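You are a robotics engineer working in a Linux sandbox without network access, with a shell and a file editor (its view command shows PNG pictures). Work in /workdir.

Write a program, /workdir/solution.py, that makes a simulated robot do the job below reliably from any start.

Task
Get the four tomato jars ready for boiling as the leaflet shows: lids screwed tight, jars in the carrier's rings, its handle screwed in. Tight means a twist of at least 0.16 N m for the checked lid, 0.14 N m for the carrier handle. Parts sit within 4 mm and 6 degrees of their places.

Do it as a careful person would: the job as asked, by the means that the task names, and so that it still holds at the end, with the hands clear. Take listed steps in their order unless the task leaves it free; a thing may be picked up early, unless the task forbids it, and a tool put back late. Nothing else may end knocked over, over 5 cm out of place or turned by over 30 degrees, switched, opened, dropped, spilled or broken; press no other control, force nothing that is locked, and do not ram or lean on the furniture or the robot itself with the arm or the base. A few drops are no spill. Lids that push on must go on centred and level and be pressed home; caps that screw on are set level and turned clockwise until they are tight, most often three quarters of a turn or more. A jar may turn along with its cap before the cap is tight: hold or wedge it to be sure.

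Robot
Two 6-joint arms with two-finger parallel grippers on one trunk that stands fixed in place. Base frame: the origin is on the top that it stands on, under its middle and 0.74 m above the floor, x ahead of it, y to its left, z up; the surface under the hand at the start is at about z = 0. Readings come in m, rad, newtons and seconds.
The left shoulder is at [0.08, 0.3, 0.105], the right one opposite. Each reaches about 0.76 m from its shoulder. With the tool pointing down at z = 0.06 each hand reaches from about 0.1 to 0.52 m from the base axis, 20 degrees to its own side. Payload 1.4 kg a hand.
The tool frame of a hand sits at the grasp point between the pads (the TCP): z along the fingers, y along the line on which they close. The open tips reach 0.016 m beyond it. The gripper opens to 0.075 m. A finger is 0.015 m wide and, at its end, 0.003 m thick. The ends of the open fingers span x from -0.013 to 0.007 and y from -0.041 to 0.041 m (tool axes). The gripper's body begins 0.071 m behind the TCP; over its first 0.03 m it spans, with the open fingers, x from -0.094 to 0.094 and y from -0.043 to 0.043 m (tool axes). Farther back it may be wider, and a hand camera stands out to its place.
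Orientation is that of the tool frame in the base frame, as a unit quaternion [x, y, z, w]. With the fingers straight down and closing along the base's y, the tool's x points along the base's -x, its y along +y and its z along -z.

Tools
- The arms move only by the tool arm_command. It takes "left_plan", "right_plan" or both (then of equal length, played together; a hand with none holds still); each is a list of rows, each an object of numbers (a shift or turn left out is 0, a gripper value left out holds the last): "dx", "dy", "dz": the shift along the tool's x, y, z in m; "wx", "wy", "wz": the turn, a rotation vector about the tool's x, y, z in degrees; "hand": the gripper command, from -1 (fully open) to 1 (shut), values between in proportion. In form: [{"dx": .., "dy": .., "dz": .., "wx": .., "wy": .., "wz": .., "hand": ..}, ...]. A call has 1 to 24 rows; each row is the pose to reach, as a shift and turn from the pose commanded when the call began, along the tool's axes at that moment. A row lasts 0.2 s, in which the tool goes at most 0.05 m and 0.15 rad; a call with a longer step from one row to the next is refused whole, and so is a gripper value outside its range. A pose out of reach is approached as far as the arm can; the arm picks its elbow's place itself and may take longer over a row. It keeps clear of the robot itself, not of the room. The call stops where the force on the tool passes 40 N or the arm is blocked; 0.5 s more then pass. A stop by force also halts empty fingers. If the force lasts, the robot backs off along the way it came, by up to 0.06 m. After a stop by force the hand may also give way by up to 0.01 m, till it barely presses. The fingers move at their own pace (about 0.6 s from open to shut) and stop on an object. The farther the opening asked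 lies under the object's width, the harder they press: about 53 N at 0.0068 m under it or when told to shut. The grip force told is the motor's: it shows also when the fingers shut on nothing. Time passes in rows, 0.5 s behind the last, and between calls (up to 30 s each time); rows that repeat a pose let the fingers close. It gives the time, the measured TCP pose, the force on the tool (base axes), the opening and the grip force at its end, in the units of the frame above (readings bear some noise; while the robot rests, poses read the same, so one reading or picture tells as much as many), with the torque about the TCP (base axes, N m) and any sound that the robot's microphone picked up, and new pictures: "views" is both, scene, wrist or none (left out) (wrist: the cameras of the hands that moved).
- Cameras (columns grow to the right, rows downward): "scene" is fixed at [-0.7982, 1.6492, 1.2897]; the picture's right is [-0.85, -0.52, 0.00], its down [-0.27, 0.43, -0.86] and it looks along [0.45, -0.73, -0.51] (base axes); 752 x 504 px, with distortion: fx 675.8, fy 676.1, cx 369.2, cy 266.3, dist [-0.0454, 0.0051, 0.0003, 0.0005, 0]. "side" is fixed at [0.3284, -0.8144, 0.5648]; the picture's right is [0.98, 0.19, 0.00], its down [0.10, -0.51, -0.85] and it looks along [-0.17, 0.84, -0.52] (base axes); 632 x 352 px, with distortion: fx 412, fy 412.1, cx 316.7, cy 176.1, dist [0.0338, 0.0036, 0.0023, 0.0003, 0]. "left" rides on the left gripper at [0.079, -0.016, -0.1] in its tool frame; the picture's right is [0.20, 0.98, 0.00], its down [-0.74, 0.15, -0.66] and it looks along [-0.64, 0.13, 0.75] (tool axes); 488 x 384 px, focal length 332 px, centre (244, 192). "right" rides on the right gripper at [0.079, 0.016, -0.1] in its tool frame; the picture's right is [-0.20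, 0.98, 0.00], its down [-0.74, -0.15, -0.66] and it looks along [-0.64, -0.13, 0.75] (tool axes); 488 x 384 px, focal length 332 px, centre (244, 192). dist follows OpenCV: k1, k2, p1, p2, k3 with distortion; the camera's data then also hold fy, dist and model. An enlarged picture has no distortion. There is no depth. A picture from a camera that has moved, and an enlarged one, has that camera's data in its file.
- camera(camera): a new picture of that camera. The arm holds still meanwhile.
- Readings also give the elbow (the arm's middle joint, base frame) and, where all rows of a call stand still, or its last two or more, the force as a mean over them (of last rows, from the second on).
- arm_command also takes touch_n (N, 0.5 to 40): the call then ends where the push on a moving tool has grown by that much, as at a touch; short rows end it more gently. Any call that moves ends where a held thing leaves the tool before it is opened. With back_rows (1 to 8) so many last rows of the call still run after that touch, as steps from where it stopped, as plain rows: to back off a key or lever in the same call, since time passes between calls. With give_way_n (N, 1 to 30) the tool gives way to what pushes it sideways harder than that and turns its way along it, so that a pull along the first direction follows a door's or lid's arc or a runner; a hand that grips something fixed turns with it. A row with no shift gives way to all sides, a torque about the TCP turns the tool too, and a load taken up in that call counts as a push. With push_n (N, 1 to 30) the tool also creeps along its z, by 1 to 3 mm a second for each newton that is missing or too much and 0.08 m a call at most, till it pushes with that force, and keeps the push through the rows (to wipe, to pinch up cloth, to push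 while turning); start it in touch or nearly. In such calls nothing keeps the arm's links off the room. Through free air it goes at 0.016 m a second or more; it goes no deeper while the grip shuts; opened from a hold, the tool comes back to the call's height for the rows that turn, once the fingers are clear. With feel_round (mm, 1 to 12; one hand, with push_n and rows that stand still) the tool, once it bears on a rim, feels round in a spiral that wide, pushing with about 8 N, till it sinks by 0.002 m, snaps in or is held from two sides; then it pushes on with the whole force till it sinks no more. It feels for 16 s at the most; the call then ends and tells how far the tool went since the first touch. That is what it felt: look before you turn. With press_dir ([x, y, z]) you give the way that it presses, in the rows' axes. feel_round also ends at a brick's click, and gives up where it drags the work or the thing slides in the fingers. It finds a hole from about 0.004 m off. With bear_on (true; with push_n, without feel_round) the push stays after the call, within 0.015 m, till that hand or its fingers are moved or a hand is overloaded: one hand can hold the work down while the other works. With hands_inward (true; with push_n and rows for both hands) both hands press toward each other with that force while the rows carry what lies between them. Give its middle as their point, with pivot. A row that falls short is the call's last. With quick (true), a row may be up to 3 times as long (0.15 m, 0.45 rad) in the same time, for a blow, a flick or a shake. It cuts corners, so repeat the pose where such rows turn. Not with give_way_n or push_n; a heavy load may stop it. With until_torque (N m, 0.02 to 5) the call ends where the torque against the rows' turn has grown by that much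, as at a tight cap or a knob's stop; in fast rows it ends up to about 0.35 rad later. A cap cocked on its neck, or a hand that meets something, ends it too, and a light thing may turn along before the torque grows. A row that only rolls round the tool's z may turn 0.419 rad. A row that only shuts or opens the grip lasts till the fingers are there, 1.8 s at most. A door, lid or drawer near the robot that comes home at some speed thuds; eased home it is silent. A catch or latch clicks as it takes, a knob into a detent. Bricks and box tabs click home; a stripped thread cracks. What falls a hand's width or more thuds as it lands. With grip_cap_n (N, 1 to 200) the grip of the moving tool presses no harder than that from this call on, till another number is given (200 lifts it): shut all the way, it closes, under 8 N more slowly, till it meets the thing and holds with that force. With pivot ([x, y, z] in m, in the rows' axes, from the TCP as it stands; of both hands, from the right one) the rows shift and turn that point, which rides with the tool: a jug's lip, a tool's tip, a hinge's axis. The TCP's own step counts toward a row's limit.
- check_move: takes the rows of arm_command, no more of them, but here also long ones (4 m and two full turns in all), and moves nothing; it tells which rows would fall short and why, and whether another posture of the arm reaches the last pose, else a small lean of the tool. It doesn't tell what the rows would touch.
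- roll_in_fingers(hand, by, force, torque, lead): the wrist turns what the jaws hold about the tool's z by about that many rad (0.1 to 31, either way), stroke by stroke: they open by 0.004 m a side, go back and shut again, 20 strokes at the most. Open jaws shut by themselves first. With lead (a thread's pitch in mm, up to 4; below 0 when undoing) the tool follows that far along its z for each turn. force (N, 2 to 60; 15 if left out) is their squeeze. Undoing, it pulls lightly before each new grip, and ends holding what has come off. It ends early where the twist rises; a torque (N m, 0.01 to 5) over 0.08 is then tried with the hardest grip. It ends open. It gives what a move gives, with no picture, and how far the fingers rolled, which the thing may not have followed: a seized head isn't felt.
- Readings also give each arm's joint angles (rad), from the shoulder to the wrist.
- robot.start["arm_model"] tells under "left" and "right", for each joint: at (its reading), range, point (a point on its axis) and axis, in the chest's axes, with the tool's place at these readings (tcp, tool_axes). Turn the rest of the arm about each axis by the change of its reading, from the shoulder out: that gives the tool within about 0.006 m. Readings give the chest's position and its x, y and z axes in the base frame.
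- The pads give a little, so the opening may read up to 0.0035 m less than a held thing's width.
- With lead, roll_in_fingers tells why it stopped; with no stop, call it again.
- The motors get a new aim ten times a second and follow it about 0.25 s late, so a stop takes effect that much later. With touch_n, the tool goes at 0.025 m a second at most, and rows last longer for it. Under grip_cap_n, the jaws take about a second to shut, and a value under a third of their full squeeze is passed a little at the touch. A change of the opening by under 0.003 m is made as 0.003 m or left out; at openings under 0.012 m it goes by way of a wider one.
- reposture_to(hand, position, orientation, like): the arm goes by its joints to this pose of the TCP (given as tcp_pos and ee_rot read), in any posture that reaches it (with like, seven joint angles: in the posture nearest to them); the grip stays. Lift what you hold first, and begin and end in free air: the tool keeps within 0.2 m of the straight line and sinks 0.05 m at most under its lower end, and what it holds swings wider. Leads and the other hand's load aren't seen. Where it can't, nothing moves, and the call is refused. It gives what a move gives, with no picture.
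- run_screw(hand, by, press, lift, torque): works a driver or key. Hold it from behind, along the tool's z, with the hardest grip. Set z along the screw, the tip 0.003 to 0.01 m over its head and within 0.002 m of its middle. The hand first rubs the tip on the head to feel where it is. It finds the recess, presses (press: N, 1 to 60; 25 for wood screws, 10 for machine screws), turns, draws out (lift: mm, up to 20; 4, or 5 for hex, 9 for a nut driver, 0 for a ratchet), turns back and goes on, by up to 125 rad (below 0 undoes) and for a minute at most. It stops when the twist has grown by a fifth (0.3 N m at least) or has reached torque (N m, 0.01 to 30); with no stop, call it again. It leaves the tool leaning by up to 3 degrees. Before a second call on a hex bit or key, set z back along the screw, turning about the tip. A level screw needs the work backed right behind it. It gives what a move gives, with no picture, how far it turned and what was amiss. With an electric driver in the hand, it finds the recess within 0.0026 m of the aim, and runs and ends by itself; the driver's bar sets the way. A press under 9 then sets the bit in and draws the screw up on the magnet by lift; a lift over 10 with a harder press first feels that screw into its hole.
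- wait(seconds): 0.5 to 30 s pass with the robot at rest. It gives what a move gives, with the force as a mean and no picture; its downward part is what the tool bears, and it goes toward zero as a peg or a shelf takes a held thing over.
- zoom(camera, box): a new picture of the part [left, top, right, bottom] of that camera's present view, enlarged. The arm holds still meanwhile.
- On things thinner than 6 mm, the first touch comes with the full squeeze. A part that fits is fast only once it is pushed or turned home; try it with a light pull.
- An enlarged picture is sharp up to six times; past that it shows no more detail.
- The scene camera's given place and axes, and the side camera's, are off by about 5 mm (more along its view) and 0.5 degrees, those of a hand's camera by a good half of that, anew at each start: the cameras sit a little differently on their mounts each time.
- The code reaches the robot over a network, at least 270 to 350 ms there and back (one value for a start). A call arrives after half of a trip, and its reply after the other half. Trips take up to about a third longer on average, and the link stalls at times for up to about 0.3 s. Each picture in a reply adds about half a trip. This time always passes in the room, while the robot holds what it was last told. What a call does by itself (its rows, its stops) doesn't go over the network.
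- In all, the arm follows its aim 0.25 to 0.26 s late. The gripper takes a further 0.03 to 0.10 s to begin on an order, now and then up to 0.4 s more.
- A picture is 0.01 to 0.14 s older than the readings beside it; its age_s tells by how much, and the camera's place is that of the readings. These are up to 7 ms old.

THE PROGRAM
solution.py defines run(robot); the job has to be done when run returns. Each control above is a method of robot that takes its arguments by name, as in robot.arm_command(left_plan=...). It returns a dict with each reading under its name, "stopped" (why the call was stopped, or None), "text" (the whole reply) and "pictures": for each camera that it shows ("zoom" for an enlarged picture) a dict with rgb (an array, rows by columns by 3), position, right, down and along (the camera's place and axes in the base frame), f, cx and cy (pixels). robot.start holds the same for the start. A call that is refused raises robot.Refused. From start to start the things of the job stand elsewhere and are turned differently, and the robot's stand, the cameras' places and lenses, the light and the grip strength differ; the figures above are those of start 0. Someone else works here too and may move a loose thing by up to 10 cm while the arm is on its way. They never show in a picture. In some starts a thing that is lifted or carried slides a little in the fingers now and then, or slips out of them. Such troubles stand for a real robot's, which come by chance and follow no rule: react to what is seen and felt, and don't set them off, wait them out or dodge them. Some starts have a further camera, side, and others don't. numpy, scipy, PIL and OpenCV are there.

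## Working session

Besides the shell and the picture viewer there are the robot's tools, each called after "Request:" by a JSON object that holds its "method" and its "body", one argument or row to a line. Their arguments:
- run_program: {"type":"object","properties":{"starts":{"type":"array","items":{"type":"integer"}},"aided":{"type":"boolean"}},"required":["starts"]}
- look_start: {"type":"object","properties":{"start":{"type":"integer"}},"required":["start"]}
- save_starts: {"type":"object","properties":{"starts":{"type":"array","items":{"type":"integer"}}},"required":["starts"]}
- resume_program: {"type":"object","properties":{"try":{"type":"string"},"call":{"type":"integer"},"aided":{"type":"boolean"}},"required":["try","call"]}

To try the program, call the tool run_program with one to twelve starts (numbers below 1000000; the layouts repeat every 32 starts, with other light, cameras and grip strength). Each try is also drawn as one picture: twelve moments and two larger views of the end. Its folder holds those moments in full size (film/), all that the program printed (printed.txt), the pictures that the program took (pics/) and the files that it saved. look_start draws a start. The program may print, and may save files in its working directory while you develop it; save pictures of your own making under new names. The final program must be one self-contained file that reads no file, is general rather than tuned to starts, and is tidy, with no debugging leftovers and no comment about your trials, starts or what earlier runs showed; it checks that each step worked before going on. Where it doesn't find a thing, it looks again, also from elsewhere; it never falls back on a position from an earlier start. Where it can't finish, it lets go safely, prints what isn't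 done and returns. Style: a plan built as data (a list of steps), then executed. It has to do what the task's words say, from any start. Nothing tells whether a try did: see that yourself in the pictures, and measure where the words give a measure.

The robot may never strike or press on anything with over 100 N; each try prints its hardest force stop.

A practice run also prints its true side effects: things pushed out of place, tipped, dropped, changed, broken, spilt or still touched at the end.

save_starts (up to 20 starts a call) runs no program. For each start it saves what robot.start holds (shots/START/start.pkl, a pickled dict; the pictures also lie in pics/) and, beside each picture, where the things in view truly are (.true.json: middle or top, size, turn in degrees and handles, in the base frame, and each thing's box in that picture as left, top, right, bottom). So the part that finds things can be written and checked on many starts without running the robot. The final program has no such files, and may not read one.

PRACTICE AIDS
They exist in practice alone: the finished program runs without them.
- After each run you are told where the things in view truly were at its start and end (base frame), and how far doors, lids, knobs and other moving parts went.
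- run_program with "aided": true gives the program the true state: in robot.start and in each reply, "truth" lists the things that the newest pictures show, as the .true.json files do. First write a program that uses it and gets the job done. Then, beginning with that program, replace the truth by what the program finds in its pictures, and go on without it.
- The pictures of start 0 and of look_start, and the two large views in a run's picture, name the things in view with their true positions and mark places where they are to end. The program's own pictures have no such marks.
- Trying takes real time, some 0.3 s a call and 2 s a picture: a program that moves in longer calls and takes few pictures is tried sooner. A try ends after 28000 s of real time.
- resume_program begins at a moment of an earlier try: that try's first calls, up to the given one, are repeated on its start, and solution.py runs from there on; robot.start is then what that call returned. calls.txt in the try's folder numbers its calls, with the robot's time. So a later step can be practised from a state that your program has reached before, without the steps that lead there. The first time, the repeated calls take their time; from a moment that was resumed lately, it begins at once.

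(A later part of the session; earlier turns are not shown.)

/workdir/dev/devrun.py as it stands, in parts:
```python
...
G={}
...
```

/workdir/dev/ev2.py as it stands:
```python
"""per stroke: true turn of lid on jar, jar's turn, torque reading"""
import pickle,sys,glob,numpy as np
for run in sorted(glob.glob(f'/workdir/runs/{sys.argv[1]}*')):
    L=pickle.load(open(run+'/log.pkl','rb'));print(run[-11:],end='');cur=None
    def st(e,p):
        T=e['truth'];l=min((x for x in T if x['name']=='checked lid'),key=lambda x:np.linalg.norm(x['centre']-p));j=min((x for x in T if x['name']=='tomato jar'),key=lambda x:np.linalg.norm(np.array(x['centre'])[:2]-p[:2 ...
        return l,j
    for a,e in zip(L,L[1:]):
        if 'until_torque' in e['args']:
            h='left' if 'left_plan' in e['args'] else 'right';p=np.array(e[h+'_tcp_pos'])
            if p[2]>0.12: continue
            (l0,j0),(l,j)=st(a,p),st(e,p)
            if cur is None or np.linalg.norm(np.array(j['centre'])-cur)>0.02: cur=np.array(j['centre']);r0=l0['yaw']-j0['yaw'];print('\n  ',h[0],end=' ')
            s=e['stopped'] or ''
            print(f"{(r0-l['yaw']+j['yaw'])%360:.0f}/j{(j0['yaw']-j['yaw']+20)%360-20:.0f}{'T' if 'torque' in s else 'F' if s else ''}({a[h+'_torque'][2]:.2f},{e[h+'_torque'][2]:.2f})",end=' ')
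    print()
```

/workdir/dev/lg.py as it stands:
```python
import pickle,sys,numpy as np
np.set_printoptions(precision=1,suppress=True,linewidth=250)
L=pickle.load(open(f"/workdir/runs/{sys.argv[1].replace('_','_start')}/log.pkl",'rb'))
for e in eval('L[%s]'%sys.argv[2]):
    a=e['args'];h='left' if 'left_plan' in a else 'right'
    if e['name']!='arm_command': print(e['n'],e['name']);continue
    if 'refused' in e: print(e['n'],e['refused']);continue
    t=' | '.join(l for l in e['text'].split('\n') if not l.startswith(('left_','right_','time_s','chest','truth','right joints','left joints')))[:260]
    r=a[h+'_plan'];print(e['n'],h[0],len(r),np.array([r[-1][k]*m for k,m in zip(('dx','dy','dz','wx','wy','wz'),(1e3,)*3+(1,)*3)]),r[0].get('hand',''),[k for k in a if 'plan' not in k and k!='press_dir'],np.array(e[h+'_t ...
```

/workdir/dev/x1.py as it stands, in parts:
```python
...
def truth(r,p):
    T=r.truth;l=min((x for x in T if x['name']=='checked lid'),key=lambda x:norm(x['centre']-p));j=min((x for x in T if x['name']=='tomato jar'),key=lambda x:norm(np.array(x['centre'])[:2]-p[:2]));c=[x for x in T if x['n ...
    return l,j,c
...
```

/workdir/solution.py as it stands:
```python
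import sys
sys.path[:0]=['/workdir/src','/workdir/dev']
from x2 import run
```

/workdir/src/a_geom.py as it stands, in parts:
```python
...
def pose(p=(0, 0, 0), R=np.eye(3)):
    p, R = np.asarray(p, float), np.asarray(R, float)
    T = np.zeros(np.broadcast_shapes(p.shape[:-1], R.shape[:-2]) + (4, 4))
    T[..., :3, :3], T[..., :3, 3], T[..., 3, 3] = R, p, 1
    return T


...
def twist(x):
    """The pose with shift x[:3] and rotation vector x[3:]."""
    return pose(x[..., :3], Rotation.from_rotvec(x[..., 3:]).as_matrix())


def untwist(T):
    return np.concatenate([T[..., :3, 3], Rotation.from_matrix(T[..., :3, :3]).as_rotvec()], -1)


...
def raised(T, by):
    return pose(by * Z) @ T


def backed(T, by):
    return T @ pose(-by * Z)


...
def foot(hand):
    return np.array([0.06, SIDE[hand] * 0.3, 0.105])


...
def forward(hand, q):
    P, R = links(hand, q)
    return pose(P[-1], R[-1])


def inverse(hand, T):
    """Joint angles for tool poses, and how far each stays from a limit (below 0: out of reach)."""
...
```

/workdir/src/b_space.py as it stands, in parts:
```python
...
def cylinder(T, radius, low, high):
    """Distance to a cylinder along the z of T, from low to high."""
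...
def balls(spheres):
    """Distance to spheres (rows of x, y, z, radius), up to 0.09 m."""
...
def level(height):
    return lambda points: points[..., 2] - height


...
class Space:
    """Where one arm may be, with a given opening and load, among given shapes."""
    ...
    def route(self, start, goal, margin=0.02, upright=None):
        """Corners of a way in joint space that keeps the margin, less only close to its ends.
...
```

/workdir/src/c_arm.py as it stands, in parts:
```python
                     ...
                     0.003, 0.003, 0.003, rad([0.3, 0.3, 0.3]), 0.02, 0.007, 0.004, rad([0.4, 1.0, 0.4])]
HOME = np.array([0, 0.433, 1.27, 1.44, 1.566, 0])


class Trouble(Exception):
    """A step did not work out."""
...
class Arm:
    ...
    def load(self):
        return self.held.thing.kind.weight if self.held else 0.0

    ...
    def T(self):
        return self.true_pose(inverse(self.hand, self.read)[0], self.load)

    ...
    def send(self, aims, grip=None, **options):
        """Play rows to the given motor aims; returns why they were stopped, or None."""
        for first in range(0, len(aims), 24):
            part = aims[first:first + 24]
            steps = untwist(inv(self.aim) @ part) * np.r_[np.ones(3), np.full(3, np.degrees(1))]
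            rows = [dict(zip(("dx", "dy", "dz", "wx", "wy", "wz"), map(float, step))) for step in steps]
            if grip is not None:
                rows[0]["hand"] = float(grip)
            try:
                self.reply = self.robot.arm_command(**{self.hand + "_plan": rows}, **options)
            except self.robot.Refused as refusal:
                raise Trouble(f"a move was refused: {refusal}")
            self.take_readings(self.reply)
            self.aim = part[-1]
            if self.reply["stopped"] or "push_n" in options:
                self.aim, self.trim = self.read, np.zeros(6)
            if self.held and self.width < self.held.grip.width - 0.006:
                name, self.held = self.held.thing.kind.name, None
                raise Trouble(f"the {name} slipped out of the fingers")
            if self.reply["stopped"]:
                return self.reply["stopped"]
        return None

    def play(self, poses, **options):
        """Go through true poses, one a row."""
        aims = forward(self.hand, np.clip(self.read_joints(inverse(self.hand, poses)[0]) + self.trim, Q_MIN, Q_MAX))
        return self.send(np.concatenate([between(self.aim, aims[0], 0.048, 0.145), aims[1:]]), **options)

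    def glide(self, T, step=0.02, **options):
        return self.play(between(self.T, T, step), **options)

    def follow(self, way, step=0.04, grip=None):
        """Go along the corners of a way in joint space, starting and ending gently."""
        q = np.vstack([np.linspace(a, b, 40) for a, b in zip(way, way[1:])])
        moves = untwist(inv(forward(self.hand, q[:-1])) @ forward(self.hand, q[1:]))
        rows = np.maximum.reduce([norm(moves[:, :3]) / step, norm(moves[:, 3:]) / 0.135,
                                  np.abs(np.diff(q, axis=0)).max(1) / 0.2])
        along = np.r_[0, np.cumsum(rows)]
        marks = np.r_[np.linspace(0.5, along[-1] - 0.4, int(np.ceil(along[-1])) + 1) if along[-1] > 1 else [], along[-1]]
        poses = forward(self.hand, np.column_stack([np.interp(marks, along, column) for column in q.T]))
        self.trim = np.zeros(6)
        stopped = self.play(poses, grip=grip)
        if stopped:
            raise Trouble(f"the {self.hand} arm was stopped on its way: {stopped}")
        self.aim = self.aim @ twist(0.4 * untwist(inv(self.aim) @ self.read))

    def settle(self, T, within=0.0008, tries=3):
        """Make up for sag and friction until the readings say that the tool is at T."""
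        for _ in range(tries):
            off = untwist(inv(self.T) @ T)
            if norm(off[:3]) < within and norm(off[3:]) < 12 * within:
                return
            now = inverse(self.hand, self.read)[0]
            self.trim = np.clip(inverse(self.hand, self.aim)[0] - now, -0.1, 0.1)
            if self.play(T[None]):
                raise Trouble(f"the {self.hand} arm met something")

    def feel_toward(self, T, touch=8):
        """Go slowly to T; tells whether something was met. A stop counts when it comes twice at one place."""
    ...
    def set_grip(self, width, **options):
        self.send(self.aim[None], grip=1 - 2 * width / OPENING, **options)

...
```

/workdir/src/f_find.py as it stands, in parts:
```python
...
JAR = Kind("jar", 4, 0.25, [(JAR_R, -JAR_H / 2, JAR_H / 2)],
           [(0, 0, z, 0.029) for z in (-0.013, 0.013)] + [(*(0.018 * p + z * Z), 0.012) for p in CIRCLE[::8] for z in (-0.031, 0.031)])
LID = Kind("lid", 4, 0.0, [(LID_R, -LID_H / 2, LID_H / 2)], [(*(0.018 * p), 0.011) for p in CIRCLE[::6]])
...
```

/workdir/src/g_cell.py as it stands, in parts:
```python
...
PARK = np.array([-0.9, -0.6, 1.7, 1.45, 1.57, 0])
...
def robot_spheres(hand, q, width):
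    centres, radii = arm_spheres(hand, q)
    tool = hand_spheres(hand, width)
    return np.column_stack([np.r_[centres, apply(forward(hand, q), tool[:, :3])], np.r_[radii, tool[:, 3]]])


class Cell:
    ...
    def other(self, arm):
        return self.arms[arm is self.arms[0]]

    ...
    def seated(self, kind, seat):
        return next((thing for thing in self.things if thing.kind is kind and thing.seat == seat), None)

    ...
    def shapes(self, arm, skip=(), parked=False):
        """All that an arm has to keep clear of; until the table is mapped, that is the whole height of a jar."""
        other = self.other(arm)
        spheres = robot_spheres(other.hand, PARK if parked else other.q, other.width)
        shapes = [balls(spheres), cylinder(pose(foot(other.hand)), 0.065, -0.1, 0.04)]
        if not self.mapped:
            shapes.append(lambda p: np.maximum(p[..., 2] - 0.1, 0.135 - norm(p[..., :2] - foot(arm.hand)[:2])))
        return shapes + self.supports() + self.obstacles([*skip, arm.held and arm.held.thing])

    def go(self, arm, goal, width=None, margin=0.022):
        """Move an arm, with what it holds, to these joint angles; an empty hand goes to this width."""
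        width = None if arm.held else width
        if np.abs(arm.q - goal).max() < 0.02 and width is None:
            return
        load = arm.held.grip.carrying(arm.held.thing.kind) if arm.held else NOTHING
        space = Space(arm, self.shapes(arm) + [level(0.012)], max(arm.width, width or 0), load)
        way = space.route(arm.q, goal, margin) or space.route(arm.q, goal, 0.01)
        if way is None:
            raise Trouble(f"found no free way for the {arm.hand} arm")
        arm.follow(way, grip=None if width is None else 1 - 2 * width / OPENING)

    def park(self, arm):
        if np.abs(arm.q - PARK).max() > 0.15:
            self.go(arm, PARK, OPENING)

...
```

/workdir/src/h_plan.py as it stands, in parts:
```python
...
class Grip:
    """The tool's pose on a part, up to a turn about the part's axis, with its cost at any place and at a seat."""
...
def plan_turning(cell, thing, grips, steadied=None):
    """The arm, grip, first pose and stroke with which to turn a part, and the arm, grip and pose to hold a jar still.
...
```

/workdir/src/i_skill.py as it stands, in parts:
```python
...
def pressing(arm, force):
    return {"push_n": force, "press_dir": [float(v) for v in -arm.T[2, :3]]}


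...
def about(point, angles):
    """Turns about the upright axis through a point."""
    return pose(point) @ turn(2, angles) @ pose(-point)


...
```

View /workdir/start0/pics/000_side.png

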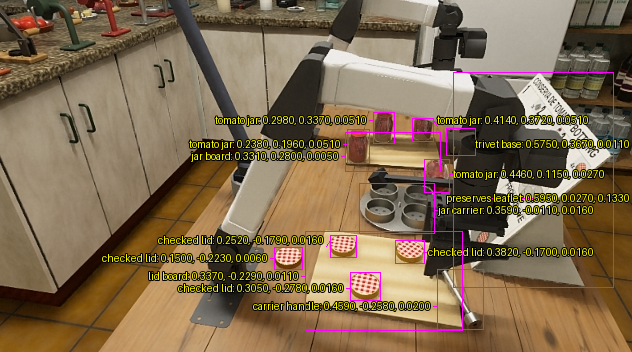

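```bash
cd /workdir && ls runs/003_start8 runs/003_start8/pics | head -40; ls runs/004_start22/pics | wc -l; ls pics shots/0/pics; cat mont.py
```

```text
runs/003_start8:
calls.txt
film
film.png
pics
printed.txt
solution.py

runs/003_start8/pics:
000_left.json
000_left.png
000_right.json
000_right.png
000_scene.json
000_scene.png
000_side.json
000_side.png
001_zoom.json
001_zoom.png
002_zoom.json
002_zoom.png
003_zoom.json
003_zoom.png
004_zoom.json
004_zoom.png
005_zoom.json
005_zoom.png
006_zoom.json
006_zoom.png
007_zoom.json
007_zoom.png
008_zoom.json
008_zoom.png
009_zoom.json
009_zoom.png
100
pics:

shots/0/pics:
000_left.json
000_left.png
000_left.true.json
000_right.json
000_right.png
000_right.true.json
000_scene.json
000_scene.png
000_scene.true.json
000_side.json
000_side.png
000_side.true.json
import sys,cv2,numpy as np
def mont(ims,cols,out,w=None,labels=None):
    ims=[cv2.imread(i) if isinstance(i,str) else i for i in ims]
    if w: ims=[cv2.resize(i,(w,int(i.shape[0]*w/i.shape[1])),interpolation=cv2.INTER_AREA if w<i.shape[1] else cv2.INTER_CUBIC) for i in ims]
    H=max(i.shape[0] for i in ims);W=max(i.shape[1] for i in ims)
    rows=(len(ims)+cols-1)//cols
    o=np.zeros((rows*H,cols*W,3),np.uint8)
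    for k,i in enumerate(ims):
        i=i.copy()
        if labels: cv2.putText(i,str(labels[k]),(3,14),0,0.5,(0,255,255),1,cv2.LINE_AA)
        o[k//cols*H:k//cols*H+i.shape[0],k%cols*W:k%cols*W+i.shape[1]]=i
    cv2.imwrite(out,o)
if __name__=='__main__':
    import os
    mont(sys.argv[4:],int(sys.argv[2]),sys.argv[1],int(sys.argv[3]) or None,[os.path.basename(a)[:-4] for a in sys.argv[4:]])
```

```bash
cd /workdir && python3 mont.py v/a.png 3 500 runs/003_start8/pics/00[1-9]_zoom.png
```

```text
(no output)
```

View /workdir/v/a.png

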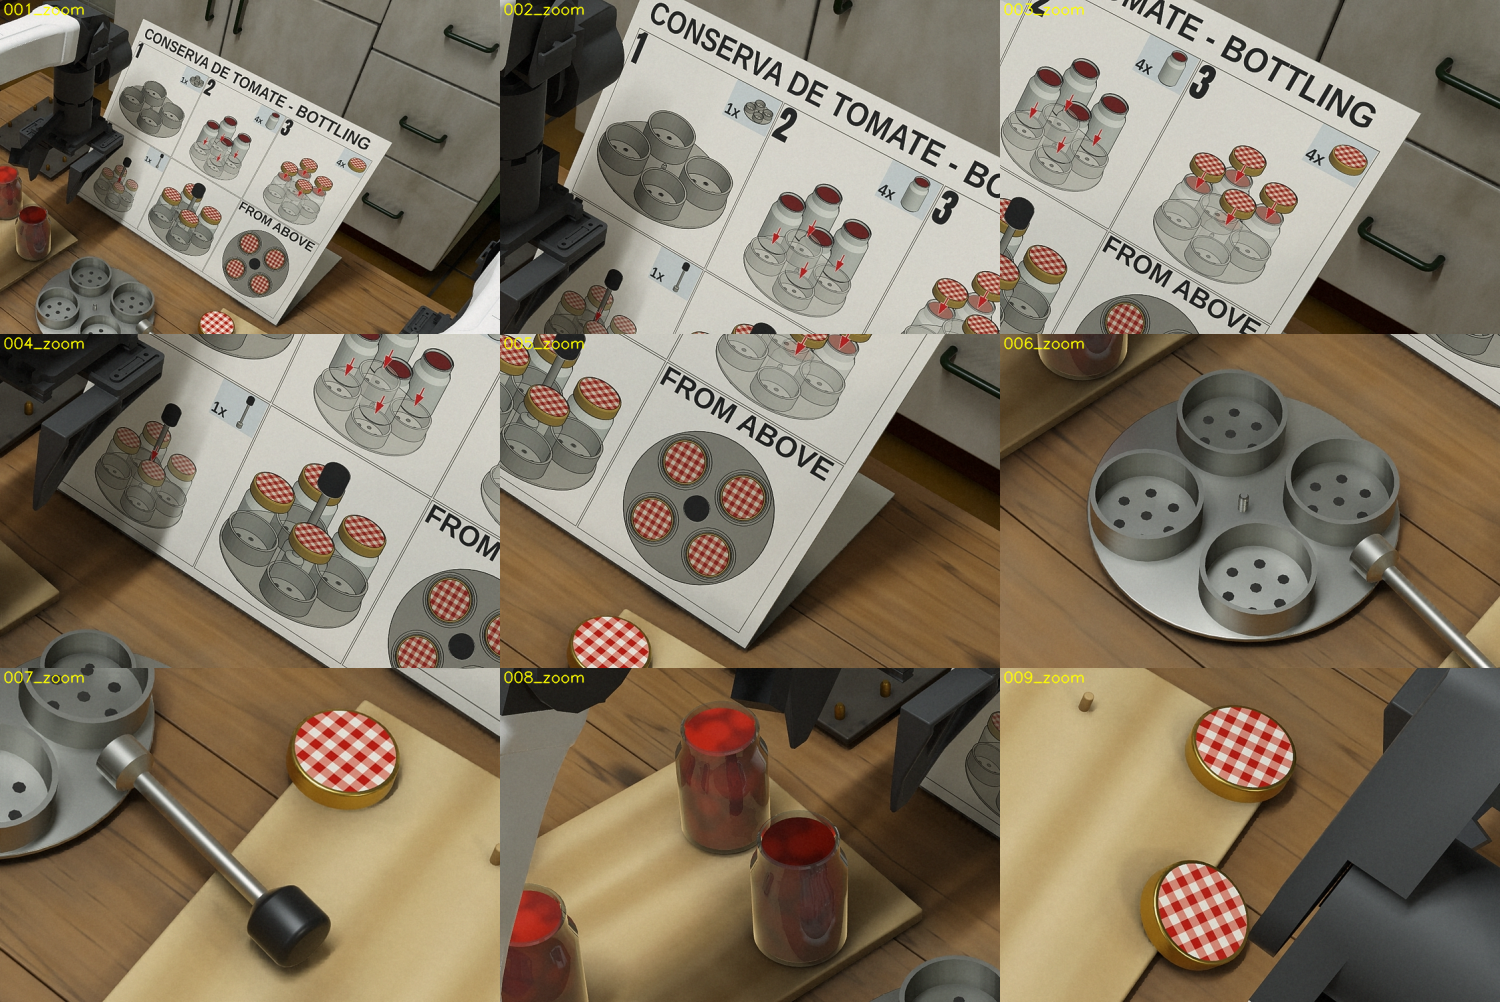

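```bash
cd /workdir/dev && cat > t40.py <<'E'
import pickle,glob,re,collections
C=collections.Counter();ex={}
for f in sorted(glob.glob('/workdir/runs/01[3-7]*/log.pkl')):
    for e in pickle.load(open(f,'rb')):
        if e['name']=='arm_command' and 'text' in e:
            for l in e['text'].split('\n'):
                if not l.startswith(('left_','right_','time_s','chest','truth','right joints','left joints')):
                    k=re.sub(r'[-\d.,]+','#',l)[:110];C[k]+=1;ex[k]=(f.split('/')[-2],e['n'],l[:330])
for k,n in C.most_common(): print(n,ex[k])
print(e.keys())
E
python3 t40.py
```

```text
1177 ('015_start8', 729, 'stops so far: 1, the hardest at 40 N')
61 ('017_start15', 36, "stopped in row 2 (right hand): the force on the tool changed by as much as was asked; the commanded pose now lies on the row's line, as far along as the tool got")
57 ('015_start8', 311, "stopped in row 3 (left hand): the force on the tool changed by as much as was asked; the commanded pose now lies on the row's line, as far along as the tool got")
47 ('015_start8', 484, 'stopped in row 3 (left hand): the torque grew by the amount asked; the commanded pose is now the measured one')
13 ('015_start14', 927, 'left hand out of reach, approached as far as the arm can: row 2 (row 2: the arm would meet the other arm; short by 0.049 m and 0.122 rad)')
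10 ('015_start8', 453, 'the right tool went since the first touch: [0.0027, 0.0001, -0.0008]')
9 ('015_start22', 561, 'stopped in row 4 (right hand): the torque grew by the amount asked; the commanded pose is now the measured one')
4 ('015_start14', 710, 'stopped in row 8 (right hand): the force on the tool passed its limit at 40 N (the readings are from after the stop); the commanded pose is now the measured one')
4 ('015_start14', 884, "left hand out of reach, approached as far as the arm can: row 4 (row 4: the arm would meet the robot's body; short by 0.043 m and 0.052 rad)")
3 ('015_start14', 493, 'heard: thud')
2 ('015_start15', 356, 'stopped in row 3 (right hand): it sank and bears again, or is held from two sides; the commanded pose is now the measured one')
2 ('015_start8', 266, 'stopped in row 5 (left hand): the force on the tool passed its limit at 40 N (the readings are from after the stop); the commanded pose is now the measured one')
2 ('015_start22', 200, 'stopped in row 7 (left hand): the held thing left the tool; the commanded pose is now the measured one')
2 ('015_start14', 883, 'left hand out of reach, approached as far as the arm can: row 1 (row 1: joint 4 at its end (1 is at the shoulder); short by 0.036 m and 0.087 rad)')
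1 ('015_start14', 135, "right hand out of reach, approached as far as the arm can: row 1 (row 1: the arm would meet the robot's body; short by 0.013 m and 0.0 rad)")
1 ('015_start14', 245, 'stopped in row 7 (right hand): the held thing left the tool; the commanded pose is now the measured one')
1 ('015_start8', 232, 'the left tool went since the first touch: [-0.0026, -0.0037, 0.0009]')
1 ('017_start15', 63, 'right hand out of reach, approached as far as the arm can: row 1 (row 1: joint 4 at its end (1 is at the shoulder); short by 0.007 m and 0.035 rad)')
dict_keys(['stopped', 'text', 'time_s', 'left_tcp_pos', 'left_ee_rot', 'left_force', 'left_mean force', 'left_torque', 'left_width', 'left_grip_force', 'left_joint angles', 'left_elbow', 'right_tcp_pos', 'right_ee_rot', 'right_force', 'right_mean force', 'right_torque', 'right_width', 'right_grip_force', 'right_joint angles', 'right_elbow', "right joints allow a turn about the tool's z of", 'chest position', 'chest axes', 'truth', 'pictures', 'name', 'args', 'wall', 'tag', 'n'])
```

```bash
cd /workdir && python3 - <<'E'
import re
def sub(f,a,b):
    s=open(f).read();assert s.count(a)==1,(f,a,s.count(a));open(f,'w').write(s.replace(a,b))
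sub('src/c_arm.py','''HOME = np.array([0, 0.433, 1.27, 1.44, 1.566, 0])
''','''HOME = np.array([0, 0.433, 1.27, 1.44, 1.566, 0])
FELL_SHORT = "out of reach"
''')
sub('src/c_arm.py','''            self.aim = part[-1]
            if self.reply["stopped"] or "push_n" in options:
''','''            stopped = self.reply["stopped"] or (FELL_SHORT if FELL_SHORT in self.reply["text"] else None)
            self.aim = part[-1]
            if stopped or "push_n" in options:
''')
sub('src/c_arm.py','''            if self.reply["stopped"]:
                return self.reply["stopped"]
''','''            if stopped:
                return stopped
''')
sub('src/c_arm.py','''        """Go along the corners of a way in joint space, starting and ending gently."""''','''        """Go along the corners of a way in joint space, starting and ending gently; tells whether it got there."""''')
sub('src/c_arm.py','''        if stopped:
            raise Trouble(f"the {self.hand} arm was stopped on its way: {stopped}")
        self.aim = self.aim @ twist(0.4 * untwist(inv(self.aim) @ self.read))
''','''        if stopped and stopped != FELL_SHORT:
            raise Trouble(f"the {self.hand} arm was stopped on its way: {stopped}")
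        self.aim = self.aim @ twist(0.4 * untwist(inv(self.aim) @ self.read))
        return np.abs(self.q - way[-1]).max() < 0.15
''')
sub('src/c_arm.py','''            if self.play(T[None]):
''','''            if self.play(T[None]) not in (None, FELL_SHORT):
''')
sub('src/g_cell.py','''        spheres = robot_spheres(other.hand, PARK if parked else other.q, other.width)
        shapes = [balls(spheres), cylinder(pose(foot(other.hand)), 0.065, -0.1, 0.04)]
''','''        spheres = robot_spheres(other.hand, PARK if parked else other.q, other.width)
        spheres[3:13, 3] += 0.02
        shapes = [balls(spheres), cylinder(pose(foot(other.hand)), 0.065, -0.1, 0.04)]
''')
sub('src/g_cell.py','''        space = Space(arm, self.shapes(arm) + [level(0.012)], max(arm.width, width or 0), load)
        way = space.route(arm.q, goal, margin) or space.route(arm.q, goal, 0.01)
        if way is None:
            raise Trouble(f"found no free way for the {arm.hand} arm")
        arm.follow(way, grip=None if width is None else 1 - 2 * width / OPENING)
''','''        space = Space(arm, self.shapes(arm) + [level(0.012)], max(arm.width, width or 0), load)
        for margin in margin + np.array([0, 0.02, 0.04]):
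            way = space.route(arm.q, goal, margin) or space.route(arm.q, goal, 0.01)
            if way and arm.follow(way, grip=None if width is None else 1 - 2 * width / OPENING):
                return
        self.misses.append(forward(arm.hand, goal))
        raise Trouble(f"found no free way for the {arm.hand} arm")
''')
E
cat > dev/x3.py <<'E'
from x1 import *
import h_plan
def pinch(out_,hs=(-0.008,0.002)): return [Grip(l,h-out_/np.tan(rad(abs(l))),TIP+out_/np.sin(rad(abs(l))),2*JAR_R,0.03,(65-abs(l))/50+20*(h+0.008),play=0.008) for l in (45,52,59,66,-45,-52,-59,-66) for h in hs]
TG=[Grip(l,0.002,0.0115,2*LID_R,0.025,(l/30)**2,play=0.012) for l in (0,8,-8,15,22,30,38,45)]
@runner
def run(cell):
    r=G['robot']
    for seat in range(4):
        h_plan.BRACES=pinch([0.012,0.019,0.012,0.019][seat])
        lid=cell.seated(LID,seat);(arm,grip,first,length),hlp=plan_turning(cell,lid,TG,cell.seated(JAR,seat))
        if not hlp: print('no help',seat);continue
        helper,brace,B=hlp
        for a in cell.arms: cell.park(a)
        r.camera(camera='scene');l0,j0,c0=truth(r,lid.at)
        def show(tag,a):
            l,j,c=truth(r,lid.at);print(tag,f"rel{(l0['yaw']-j0['yaw']-l['yaw']+j['yaw']+90)%360-90:.0f} jar{(j0['yaw']-j['yaw']+90)%360-90:.0f} t{j['tilt']} lid{(np.array(l['centre'])-l0['centre'])*1e3} car{(np.array(c['centre'])-c0['centre'])[:2]*1e3}{c['yaw']-c0['yaw']:.0f} F{a.force} M{a.torque[2]:.2f} w{a.width*1e3:.1f}",(a.reply['stopped'] or '')[25:70],[l for l in a.reply['text'].split('\n') if 'heard' in l or 'short' in l])
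        print('seat',seat,arm.hand,np.degrees(length),'leans',[round(np.degrees(np.arctan2(g.T[0,2],-g.T[2,2]))) for g in (grip,brace)])
        cell.go(helper,inverse(helper.hand,backed(B,brace.back))[0],brace.opening);helper.settle(backed(B,brace.back),0.002);helper.feel_toward(B,6);helper.settle(B,0.001);show('there',helper)
        helper.set_grip(0,grip_cap_n=[25,25,200,200][seat]);show('pinched',helper)
        cell.go(arm,inverse(arm.hand,backed(first,grip.back))[0],grip.opening);arm.settle(backed(first,grip.back),0.002);arm.feel_toward(first,9);arm.settle(first,0.001);arm.set_grip(0,grip_cap_n=200);show('gripped',arm)
        arm.send(np.array([arm.aim]*4),bear_on=True,**pressing(arm,8));show('pressed',arm)
        if seat==0: r.camera(camera='side')
        start=arm.T;a=0
        while a<length-0.1:
            A=np.r_[a+0.05,a+0.1,a+0.1,a+0.1];a+=0.1
            s=arm.play(pose((arm.T-start)[2,3]*Z)@about(lid.at,-A)@start,bear_on=True,**pressing(arm,8));show(f'{np.degrees(a):.0f}',arm)
            if s or arm.torque[2]>[0.4,0.4,0.8,0.5][seat]: break
        arm.send(raised(arm.aim,0.002)[None],grip=1-2*(grip.width+0.011)/OPENING);arm.aim=arm.read;arm.glide(backed(arm.T,0.03));show('end',arm)
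        cell.park(arm);helper.set_grip(brace.opening);helper.glide(backed(helper.T,0.03));show('free',helper)
E
sed -i 's/from x2 import/from x3 import/' solution.py
```

```text
(no output)
```

Request:
{"method": "resume_program", "body": {
  "try": "015_start15",
  "call": 466,
  "aided": true
}}

```text
start 15: the program ran to its end; ended at 1106 s after 82 calls; force stops 0; side effects: none; picture: runs/019_start15/film.png
truly, at the start (base frame, m): jar carrier middle [0.285, 0.069, 0.016], turned 99.0 degrees; tomato jar middle [0.221, 0.398, 0.051], turned 19.0 degrees; tomato jar middle [0.275, 0.229, 0.051], turned 128.0 degrees; tomato jar middle [0.219, 0.307, 0.051], turned -3.0 degrees; tomato jar middle [0.419, 0.262, 0.051], turned 124.0 degrees; checked lid middle [0.306, -0.192, 0.016], turned -81.0 degrees; checked lid middle [0.231, -0.184, 0.016], turned 176.0 degrees; checked lid middle [0.42, -0.101, 0.016], turned 12.0 degrees; checked lid middle [0.444, -0.243, 0.016], turned 9.0 degrees; carrier handle middle [0.368, -0.229, 0.019], turned -146.0 degrees; jar board middle [0.3, 0.327, 0.005], turned -83.0 degrees; lid board middle [0.346, -0.162, 0.011], turned -93.0 degrees; trivet base middle [0.575, 0.417, 0.011], turned -90.0 degrees; preserves leaflet middle [0.595, 0.077, 0.133], turned -90.0 degrees
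truly, at the end (base frame, m): jar carrier middle [0.285, 0.063, 0.016], turned 98.0 degrees; tomato jar middle [0.238, 0.098, 0.05], turned 177.0 degrees; tomato jar middle [0.332, 0.029, 0.05], turned -51.0 degrees; tomato jar middle [0.319, 0.106, 0.05], turned 51.0 degrees; tomato jar middle [0.253, 0.016, 0.05], turned -92.0 degrees; checked lid middle [0.319, 0.106, 0.087], turned 32.0 degrees; checked lid middle [0.253, 0.016, 0.087], turned -142.0 degrees; checked lid middle [0.332, 0.029, 0.087], turned -159.0 degrees; checked lid middle [0.238, 0.098, 0.087], turned 103.0 degrees; carrier handle middle [0.368, -0.229, 0.019], turned -146.0 degrees; jar board middle [0.3, 0.327, 0.005], turned -83.0 degrees; lid board middle [0.346, -0.162, 0.011], turned -93.0 degrees
mma []
gripped rel0 jar-2 t2 lid[ 6. -3.  1.] car[3. 0.]2 F[ 4.2 -4.2  2.8] M0.00 w52.2  []
pressed rel0 jar-2 t2 lid[ 6. -4.  1.] car[3. 0.]2 F[0.2 2.  4.1] M-0.04 w52.2  []
6 rel0 jar2 t2 lid[ 5. -5.  1.] car[3. 0.]2 F[ 1.9  0.4 10.7] M0.05 w52.2  []
11 rel0 jar9 t3 lid[ 4. -5.  1.] car[3. 0.]2 F[0.4 2.9 9.9] M0.11 w52.2  []
17 rel0 jar15 t2 lid[ 4. -5.  1.] car[3. 0.]2 F[ 2.9  1.  11.4] M0.14 w52.2  []
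23 rel0 jar21 t2 lid[ 4. -5.  1.] car[3. 0.]2 F[ 0.4  2.9 11.1] M0.11 w52.2  []
29 rel0 jar26 t3 lid[ 4. -5.  1.] car[3. 0.]2 F[ 0.5  2.2 10.4] M0.06 w52.2  []
34 rel0 jar32 t3 lid[ 4. -5.  1.] car[3. 0.]2 F[ 0.6  3.3 10.6] M0.14 w52.2  []
40 rel0 jar38 t3 lid[ 4. -5.  1.] car[3. 0.]2 F[1.2 3.6 9. ] M0.17 w52.2  []
end rel0 jar38 t0 lid[ 7. -5.  0.] car[3. 0.]2 F[-4.2  3.8 -2.3] M-0.01 w65.1  []
free rel0 jar39 t0 lid[ 8. -5.  0.] car[3. 0.]2 F[-1.   3.   1.1] M-0.01 w63.7  []
seat 2 right 45.0 leans [38, -52]
there rel0 jar0 t0 lid[0. 0. 0.] car[0. 0.]0 F[0.3 1.1 0.8] M-0.03 w63.9  []
pinched rel0 jar0 t0 lid[0. 0. 0.] car[0. 0.]0 F[-0.2  0.9  1.1] M-0.05 w52.7  []
gripped rel0 jar0 t0 lid[0. 0. 0.] car[0. 0.]0 F[-0.2 -0.5 -0.2] M0.08 w52.2  []
pressed rel0 jar0 t0 lid[0. 1. 0.] car[0. 0.]0 F[2.5 0.4 9.5] M0.13 w52.2  []
6 rel3 jar1 t0 lid[0. 1. 0.] car[0. 0.]0 F[-1.9 -7.2  8.3] M0.32 w52.2  []
11 rel7 jar4 t0 lid[-1.  1.  0.] car[0. 0.]0 F[-0.3 -3.2 12.5] M0.46 w52.2  []
17 rel7 jar8 t0 lid[-1.  1.  0.] car[0. 0.]0 F[-0.8 -4.1 13.8] M0.78 w52.2  []
23 rel6 jar15 t0 lid[ 0. -1.  0.] car[ 0. -2.]0 F[-5.3 -7.8 11. ] M0.35 w52.4  []
29 rel7 jar21 t0 lid[-1. -7.  0.] car[-3. -6.]-2 F[ 0.1 -1.   3.7] M0.00 w52.4 nd): the held thing left the tool; the comman []
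end rel7 jar21 t0 lid[-1. -7.  0.] car[-3. -6.]-2 F[ 0.3 -1.6 -1.9] M0.02 w65.5  []
free rel7 jar21 t0 lid[-1. -7.  0.] car[-3. -6.]-2 F[-5.4 -0.4  0.8] M0.08 w64.2  []
seat 3 left 45.0 leans [-8, -59]
Traceback (most recent call last):
  File "/workdir/dev/devrun.py", line 50, in run
    try: job(cell)
         ~~~^^^^^^
  File "/workdir/dev/x3.py", line 18, in run
    cell.go(helper,inverse(helper.hand,backed(B,brace.back))[0],brace.opening);helper.settle(backed(B,brace.back),0.002);helper.feel_toward(B,6);helper.settle(B,0.001);show('there',helper)
    ~~~~~~~^^^^^^^^^^^^^^^^^^^^^^^^^^^^^^^^^^^^^^^^^^^^^^^^^^^^^^^^^^^^^^^^^^^
  File "/workdir/src/g_cell.py", line 80, in go
    raise Trouble(f"found no free way for the {arm.hand} arm")
c_arm.Trouble: found no free way for the right arm

t 1106 cpu 35
```

```bash
cd /workdir && head -24 runs/019_start15/printed.txt; cd dev; python3 lg.py 019_15 70:83 | cut -c1-330
```

```text
seat 0 left 45.0 leans [38, -52]
there rel0 jar0 t0 lid[0. 0. 0.] car[0. 0.]0 F[-0.2  0.  -4.2] M-0.01 w63.5  []
pinched rel1 jar-1 t0 lid[1. 0. 0.] car[0. 0.]0 F[-4.2 -0.1  0.3] M0.01 w54.5  []
gripped rel1 jar-1 t0 lid[1. 0. 0.] car[0. 0.]0 F[-2.   2.7  0. ] M-0.04 w52.2  []
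pressed rel0 jar0 t0 lid[2. 0. 0.] car[0. 0.]0 F[-5.  6. 12.] M-0.03 w52.2  []
6 rel4 jar0 t1 lid[3. 0. 0.] car[0. 0.]0 F[-6.1  4.7  4.4] M0.34 w52.2  []
11 rel10 jar0 t1 lid[4. 0. 0.] car[0. 0.]0 F[-1.9  1.8 10.7] M0.30 w52.2  []
17 rel10 jar5 t1 lid[4. 0. 1.] car[0. 0.]0 F[-3.2  3.6 14.2] M0.50 w52.4  []
end rel11 jar4 t0 lid[2. 1. 0.] car[0. 0.]0 F[-0.2 -0.4 -3.1] M0.05 w65.3  []
free rel11 jar4 t0 lid[2. 2. 0.] car[0. 0.]0 F[-1.5  1.2 -2.2] M-0.03 w63.9  []
seat 1 left 45.0 leans [-8, -52]
there rel0 jar0 t0 lid[0. 0. 0.] car[0. 0.]0 F[ 1.1 -3.3 -0.3] M0.02 w65.1  []
pinched rel0 jar4 t1 lid[ 9. -2.  1.] car[3. 0.]2 F[-3.1 -1.8  0.2] M0.01 w12.6 and): the held thing left the tool; the comma []
gripped rel0 jar-2 t2 lid[ 6. -3.  1.] car[3. 0.]2 F[ 4.2 -4.2  2.8] M0.00 w52.2  []
pressed rel0 jar-2 t2 lid[ 6. -4.  1.] car[3. 0.]2 F[0.2 2.  4.1] M-0.04 w52.2  []
6 rel0 jar2 t2 lid[ 5. -5.  1.] car[3. 0.]2 F[ 1.9  0.4 10.7] M0.05 w52.2  []
11 rel0 jar9 t3 lid[ 4. -5.  1.] car[3. 0.]2 F[0.4 2.9 9.9] M0.11 w52.2  []
17 rel0 jar15 t2 lid[ 4. -5.  1.] car[3. 0.]2 F[ 2.9  1.  11.4] M0.14 w52.2  []
23 rel0 jar21 t2 lid[ 4. -5.  1.] car[3. 0.]2 F[ 0.4  2.9 11.1] M0.11 w52.2  []
29 rel0 jar26 t3 lid[ 4. -5.  1.] car[3. 0.]2 F[ 0.5  2.2 10.4] M0.06 w52.2  []
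34 rel0 jar32 t3 lid[ 4. -5.  1.] car[3. 0.]2 F[ 0.6  3.3 10.6] M0.14 w52.2  []
40 rel0 jar38 t3 lid[ 4. -5.  1.] car[3. 0.]2 F[1.2 3.6 9. ] M0.17 w52.2  []
end rel0 jar38 t0 lid[ 7. -5.  0.] car[3. 0.]2 F[-4.2  3.8 -2.3] M-0.01 w65.1  []
free rel0 jar39 t0 lid[ 8. -5.  0.] car[3. 0.]2 F[-1.   3.   1.1] M-0.01 w63.7  []
70 r 4 [ 0.  0.  0.  0. -0.  0.]  ['bear_on', 'push_n'] [320.1 101.   91.6] [2.5, 0.4, 9.5] 0.13 0.0522 
71 r 4 [0.1 0.8 0.1 3.6 0.1 4.5]  ['bear_on', 'push_n'] [319.1 101.7  91. ] [-1.9, -7.2, 8.3] 0.32 0.0522 
72 r 4 [ 0.3  0.4 -0.1  4.3  0.2  5.7]  ['bear_on', 'push_n'] [317.7 101.9  90.4] [-0.3, -3.2, 12.5] 0.46 0.0522 
73 r 4 [-0.1 -0.1  0.1  3.8  0.3  5.2]  ['bear_on', 'push_n'] [317.6 101.9  90.1] [-0.8, -4.1, 13.8] 0.78 0.0522 
74 r 4 [-0.2  0.7  0.1  4.3  0.2  6.1]  ['bear_on', 'push_n'] [320.2 100.9  89.9] [-5.3, -7.8, 11.0] 0.35 0.0524 
75 r 4 [ 0.9  4.  -0.8  2.  -0.   3.4]  ['bear_on', 'push_n'] [317.2  96.9  91.4] [0.1, -1.0, 3.7] 0.0 0.0524 stopped in row 4 (left hand): the held thing left the tool; the commanded pose is now the measured one
76 r 1 [-1.2 -0.  -1.6 -0.   0.   0. ] -0.7333333333333334 [] [317.3  97.3  91.5] [-1.0, -2.1, -0.6] 0.01 0.0655 
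77 r 2 [  1.   -0.1 -29.9   0.    0.   -0. ]  [] [302.5  88.5 114.7] [0.3, -1.6, -1.9] 0.02 0.0655 
78 r 20 [ 253.9 -317.4 -360.1   49.1    4.2   73.3] -1.0 [] [ 166.4 -416.7  262. ] [0.4, 0.2, -1.0] -0.09 0.075 
79 l 1 [-0. -0. -0.  0. -0. -0.] -0.7066666666666668 [] [336.4 141.5  59.1] [-2.5, -0.3, -1.0] -0.05 0.0642 
80 l 2 [-10.7  -2.1 -33.4   0.5  -3.    1.3]  [] [354.8 167.8  74.6] [-5.4, -0.4, 0.8] 0.08 0.0642 
81 l 14 [  49.1  284.1 -237.5   -2.1  -83.4   11.6] -1.0 [] [162.1 430.6 260.9] [0.3, -0.3, 0.9] 0.03 0.075 
82 camera
```

```bash
cd /workdir && ls runs/019_start15/pics runs/019_start15/film; python3 - <<'E'
import cv2,glob
f=glob.glob('/workdir/runs/019_start15/pics/*side.png')[-1]
im=cv2.imread(f);cv2.imwrite('/workdir/v/a.png',cv2.resize(im,None,fx=2,fy=2,interpolation=cv2.INTER_CUBIC))
E
```

```text
runs/019_start15/film:
00_927s.png
01_935s.png
02_935s.png
03_982s.png
04_1036s.png
05_1036s.png
06_1049s.png
07_1049s.png
08_1106s.png
09_1106s.png
10_1106s.png
11_1106s.png

runs/019_start15/pics:
523_scene.json
523_scene.png
534_side.json
534_side.png
544_scene.json
544_scene.png
575_scene.json
575_scene.png
605_scene.json
605_scene.png
```

View /workdir/runs/019_start15/film.png

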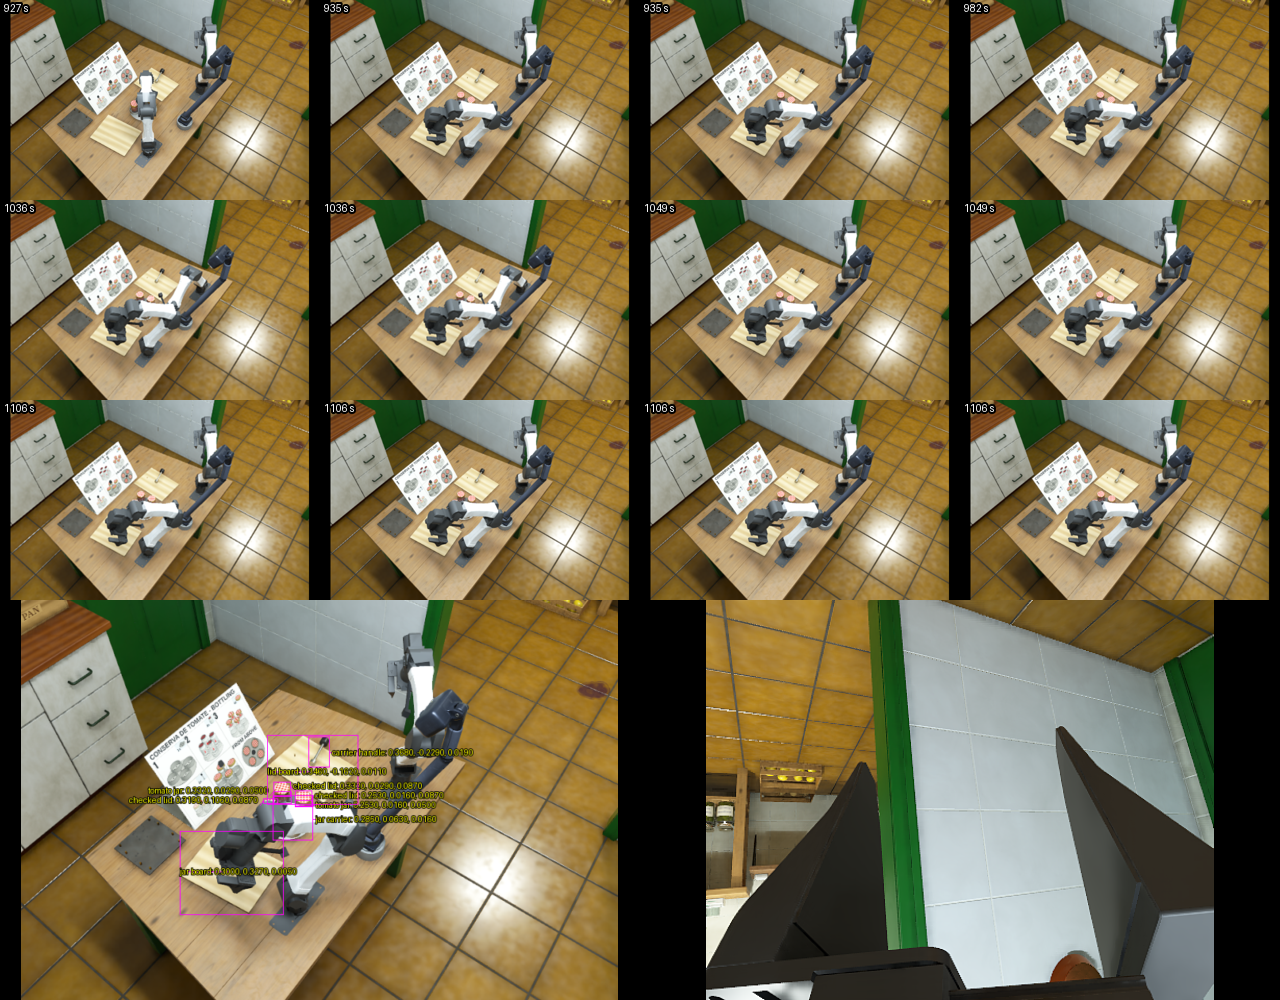

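```bash
cd /workdir && cut -c1-150 runs/017_start15/printed.txt; cd dev; python3 ev2.py 015; python3 ev.py 015
```

```text
seat 0 left 56.25 [-0.3  1.   0. ]
pressed rel0 jar0 t0 lid[0. 0. 0.] car[0. 0.]0 F[ 0.2  4.3 23. ] M-0.02 h-4.5  []
braced rel0 jar0 t0 lid[0. 0. 0.] car[0. 0.]0 F[ 5.4 -8.9 -1.2] M0.08 h1.4  []
8 rel1 jar6 t0 lid[-1.  2.  0.] car[-1.  0.]0 F[ 1.1  6.6 24.3] M0.14 h1.4  []
16 rel1 jar15 t0 lid[-1.  2.  0.] car[-1.  0.]0 F[ 1.7  5.7 26.2] M0.20 h1.4  []
24 rel1 jar23 t0 lid[-1.  3.  0.] car[-1.  0.]0 F[ 1.5  6.3 25.9] M0.20 h1.4  []
32 rel0 jar32 t0 lid[-1.  3.  0.] car[-1.  0.]0 F[ 1.7  5.9 24.2] M0.15 h1.4  []
40 rel0 jar40 t0 lid[-1.  3.  0.] car[-1.  0.]0 F[ 1.8  6.7 25.9] M0.18 h1.4  []
48 rel1 jar47 t0 lid[-1.  4.  0.] car[-1.  0.]0 F[ 1.8  5.5 25.7] M0.22 h1.4  []
56 rel6 jar49 t0 lid[-1.  4.  0.] car[-1.  0.]0 F[ 2.   6.3 24.9] M0.29 h1.4  []
unbraced rel7 jar49 t0 lid[-1.  3.  0.] car[-1.  0.]0 F[-2.3  0.4 -0.1] M-0.05 h-3.1  []
end rel6 jar50 t0 lid[0. 1. 0.] car[-1.  0.]0 F[-6.2  4.6 -2.3] M0.01 h-3.1  []
seat 1 left 61.87499999999999 [-0.7  0.7  0. ]
pressed rel0 jar0 t0 lid[1. 0. 0.] car[0. 0.]0 F[-0.2 -1.1 26.1] M-0.02 h-5.7  []
braced rel0 jar0 t0 lid[0. 1. 0.] car[0. 0.]0 F[10.2 -7.  -0.8] M0.04 h4.3  []
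8 rel1 jar5 t0 lid[0. 1. 0.] car[0. 0.]0 F[-3.4 -2.8 27.5] M0.24 h4.3  []
16 rel6 jar9 t0 lid[0. 1. 0.] car[0. 0.]0 F[-3.7 -1.4 25.4] M0.33 h4.3  []
24 rel6 jar18 t0 lid[0. 0. 0.] car[0. 0.]0 F[-5.9 -0.8 24.6] M0.17 h4.3  []
32 rel6 jar25 t0 lid[0. 1. 0.] car[0. 0.]0 F[-6.4 -1.3 25.7] M0.16 h4.3  []
40 rel8 jar30 t0 lid[0. 1. 0.] car[0. 0.]0 F[-7.3  0.2 25.6] M0.27 h4.3  []
48 rel11 jar36 t0 lid[0. 1. 0.] car[0. 0.]0 F[-8.8  0.4 25.7] M0.27 h4.3  []
56 rel11 jar44 t0 lid[1. 1. 0.] car[0. 0.]0 F[-6.6  1.8 25.9] M0.12 h4.3  []
unbraced rel11 jar45 t0 lid[3. 0. 0.] car[0. 0.]0 F[-4.6 -2.1  1. ] M0.07 h-1.5  []
end rel11 jar46 t0 lid[ 3. -3.  0.] car[0. 0.]0 F[-0.3 -0.7 -2. ] M0.02 h-1.5  []
seat 2 right 56.25 [-0.4 -0.9  0. ]
run
    cell.go(arm,inverse(arm.hand,backed(first,grip.back))[0],grip.opening);arm.settle(backed(first,grip.back),0.002);arm.feel_toward(first,9);arm.sett
                                                                                                                                                      
  File "/workdir/src/i_skill.py", line 33, in close_fingers
    raise Trouble(f"the fingers did not close on the {name} as they should")
c_arm.Trouble: the fingers did not close on the lid as they should

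t 1123 cpu 7
015_start14
   r 120/j2(-0.01,0.06) 242/j0(0.03,0.11) 255/j7T(0.05,-0.06) 255/j17T(-0.01,-0.08) 255/j30(0.02,0.22) 
   r 118/j5(-0.01,0.09) 241/j0(-0.05,0.02) 254/j5T(-0.04,-0.02) 256/j7F(-0.03,0.00) 260/j33F(-0.06,-0.05) 260/j35T(-0.02,-0.05) 265/j32F(0.05,0.00) 265/j11T(-0.01,-0.03) 265/j6T(0.01,-0.05) 265/j15T(-0.05,-0.04) 
   l 120/j3(0.04,0.09) 243/j0(0.02,0.11) 255/j3T(0.04,-0.05) 256/j9T(-0.03,-0.05) 260/j26(0.06,0.28) 
015_start15
   l 120/j4(-0.02,0.09) 243/j0(-0.02,0.05) 270/j1T(0.03,-0.08) 272/j11T(0.05,-0.11) 275/j21(-0.01,0.23) 
   l 117/j6(0.00,0.05) 241/j0(0.01,0.07) 258/j72T(0.04,-0.06) 259/j17T(-0.03,-0.03) 259/j29(0.02,0.26) 
   l 119/j4(-0.03,0.10) 241/j1(-0.03,0.08) 255/j-1T(-0.09,-0.06) 259/j-2T(-0.04,-0.09) 263/j23T(0.02,-0.03) 
   l 113/j9(-0.07,0.08) 234/j2(-0.02,0.11) 258/j34T(-0.04,-0.06) 259/j17T(-0.05,-0.07) 259/j29(0.00,0.26) 
015_start22
   l 122/j1(0.01,0.07) 246/j0(0.08,0.08) 256/j0T(0.08,-0.06) 256/j10T(0.02,-0.10) 259/j28(0.07,0.29) 
   l 123/j0(0.01,0.05) 243/j1(0.04,0.06) 255/j3T(-0.02,-0.09) 258/j117(0.02,0.15) 258/j124(0.09,0.20) 259/j23T(-0.02,-0.04) 260/j18T(0.04,-0.03) 261/j29(0.08,0.30) 
   l 115/j8(-0.05,0.05) 240/j0(0.03,0.12) 250/j1T(0.00,-0.04) 256/j-1T(0.05,-0.02) 257/j3T(-0.03,-0.06) 
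   r 118/j5(-0.01,0.07) 236/j0(0.00,0.07) 271/j8T(-0.01,-0.14) 272/j11T(-0.02,-0.09) 275/j28(0.00,0.22) 
/015_start8
   l 116/j7(-0.03,0.09) 241/j1(0.00,0.10) 257/j36T(0.03,-0.05) 259/j16F(0.00,-0.01) 258/j15T(-0.02,-0.02) 258/j7T(-0.03,-0.10) 258/j30(0.03,0.26) 
   l 114/j8(-0.05,0.09) 236/j0(0.01,0.11) 270/j0T(-0.03,-0.06) 273/j3T(-0.02,0.00) 277/j9T(-0.05,-0.04) 
   l 115/j8(-0.04,0.11) 233/j2(0.01,0.08) 270/j2T(0.03,0.03) 277/j80T(0.04,-0.08) 278/j17T(0.05,-0.10) 278/j26(0.02,0.22) 
   l 117/j5(-0.04,0.09) 241/j0(0.00,0.14) 256/j-1T(0.03,-0.06) 256/j3T(-0.01,-0.08) 263/j23(0.04,0.26) 
015_start14 z91>87:255 z91>87:265 z91>87:260
015_start15 z91>87:273 z91>87:259 z91>87:263 z91>87:259
015_start22 z91>87:259 z91>87:260 z91>87:257 z91>87:274
015_start8 z91>87:258 z91>87:278 z91>87:278 z91>87:263
```

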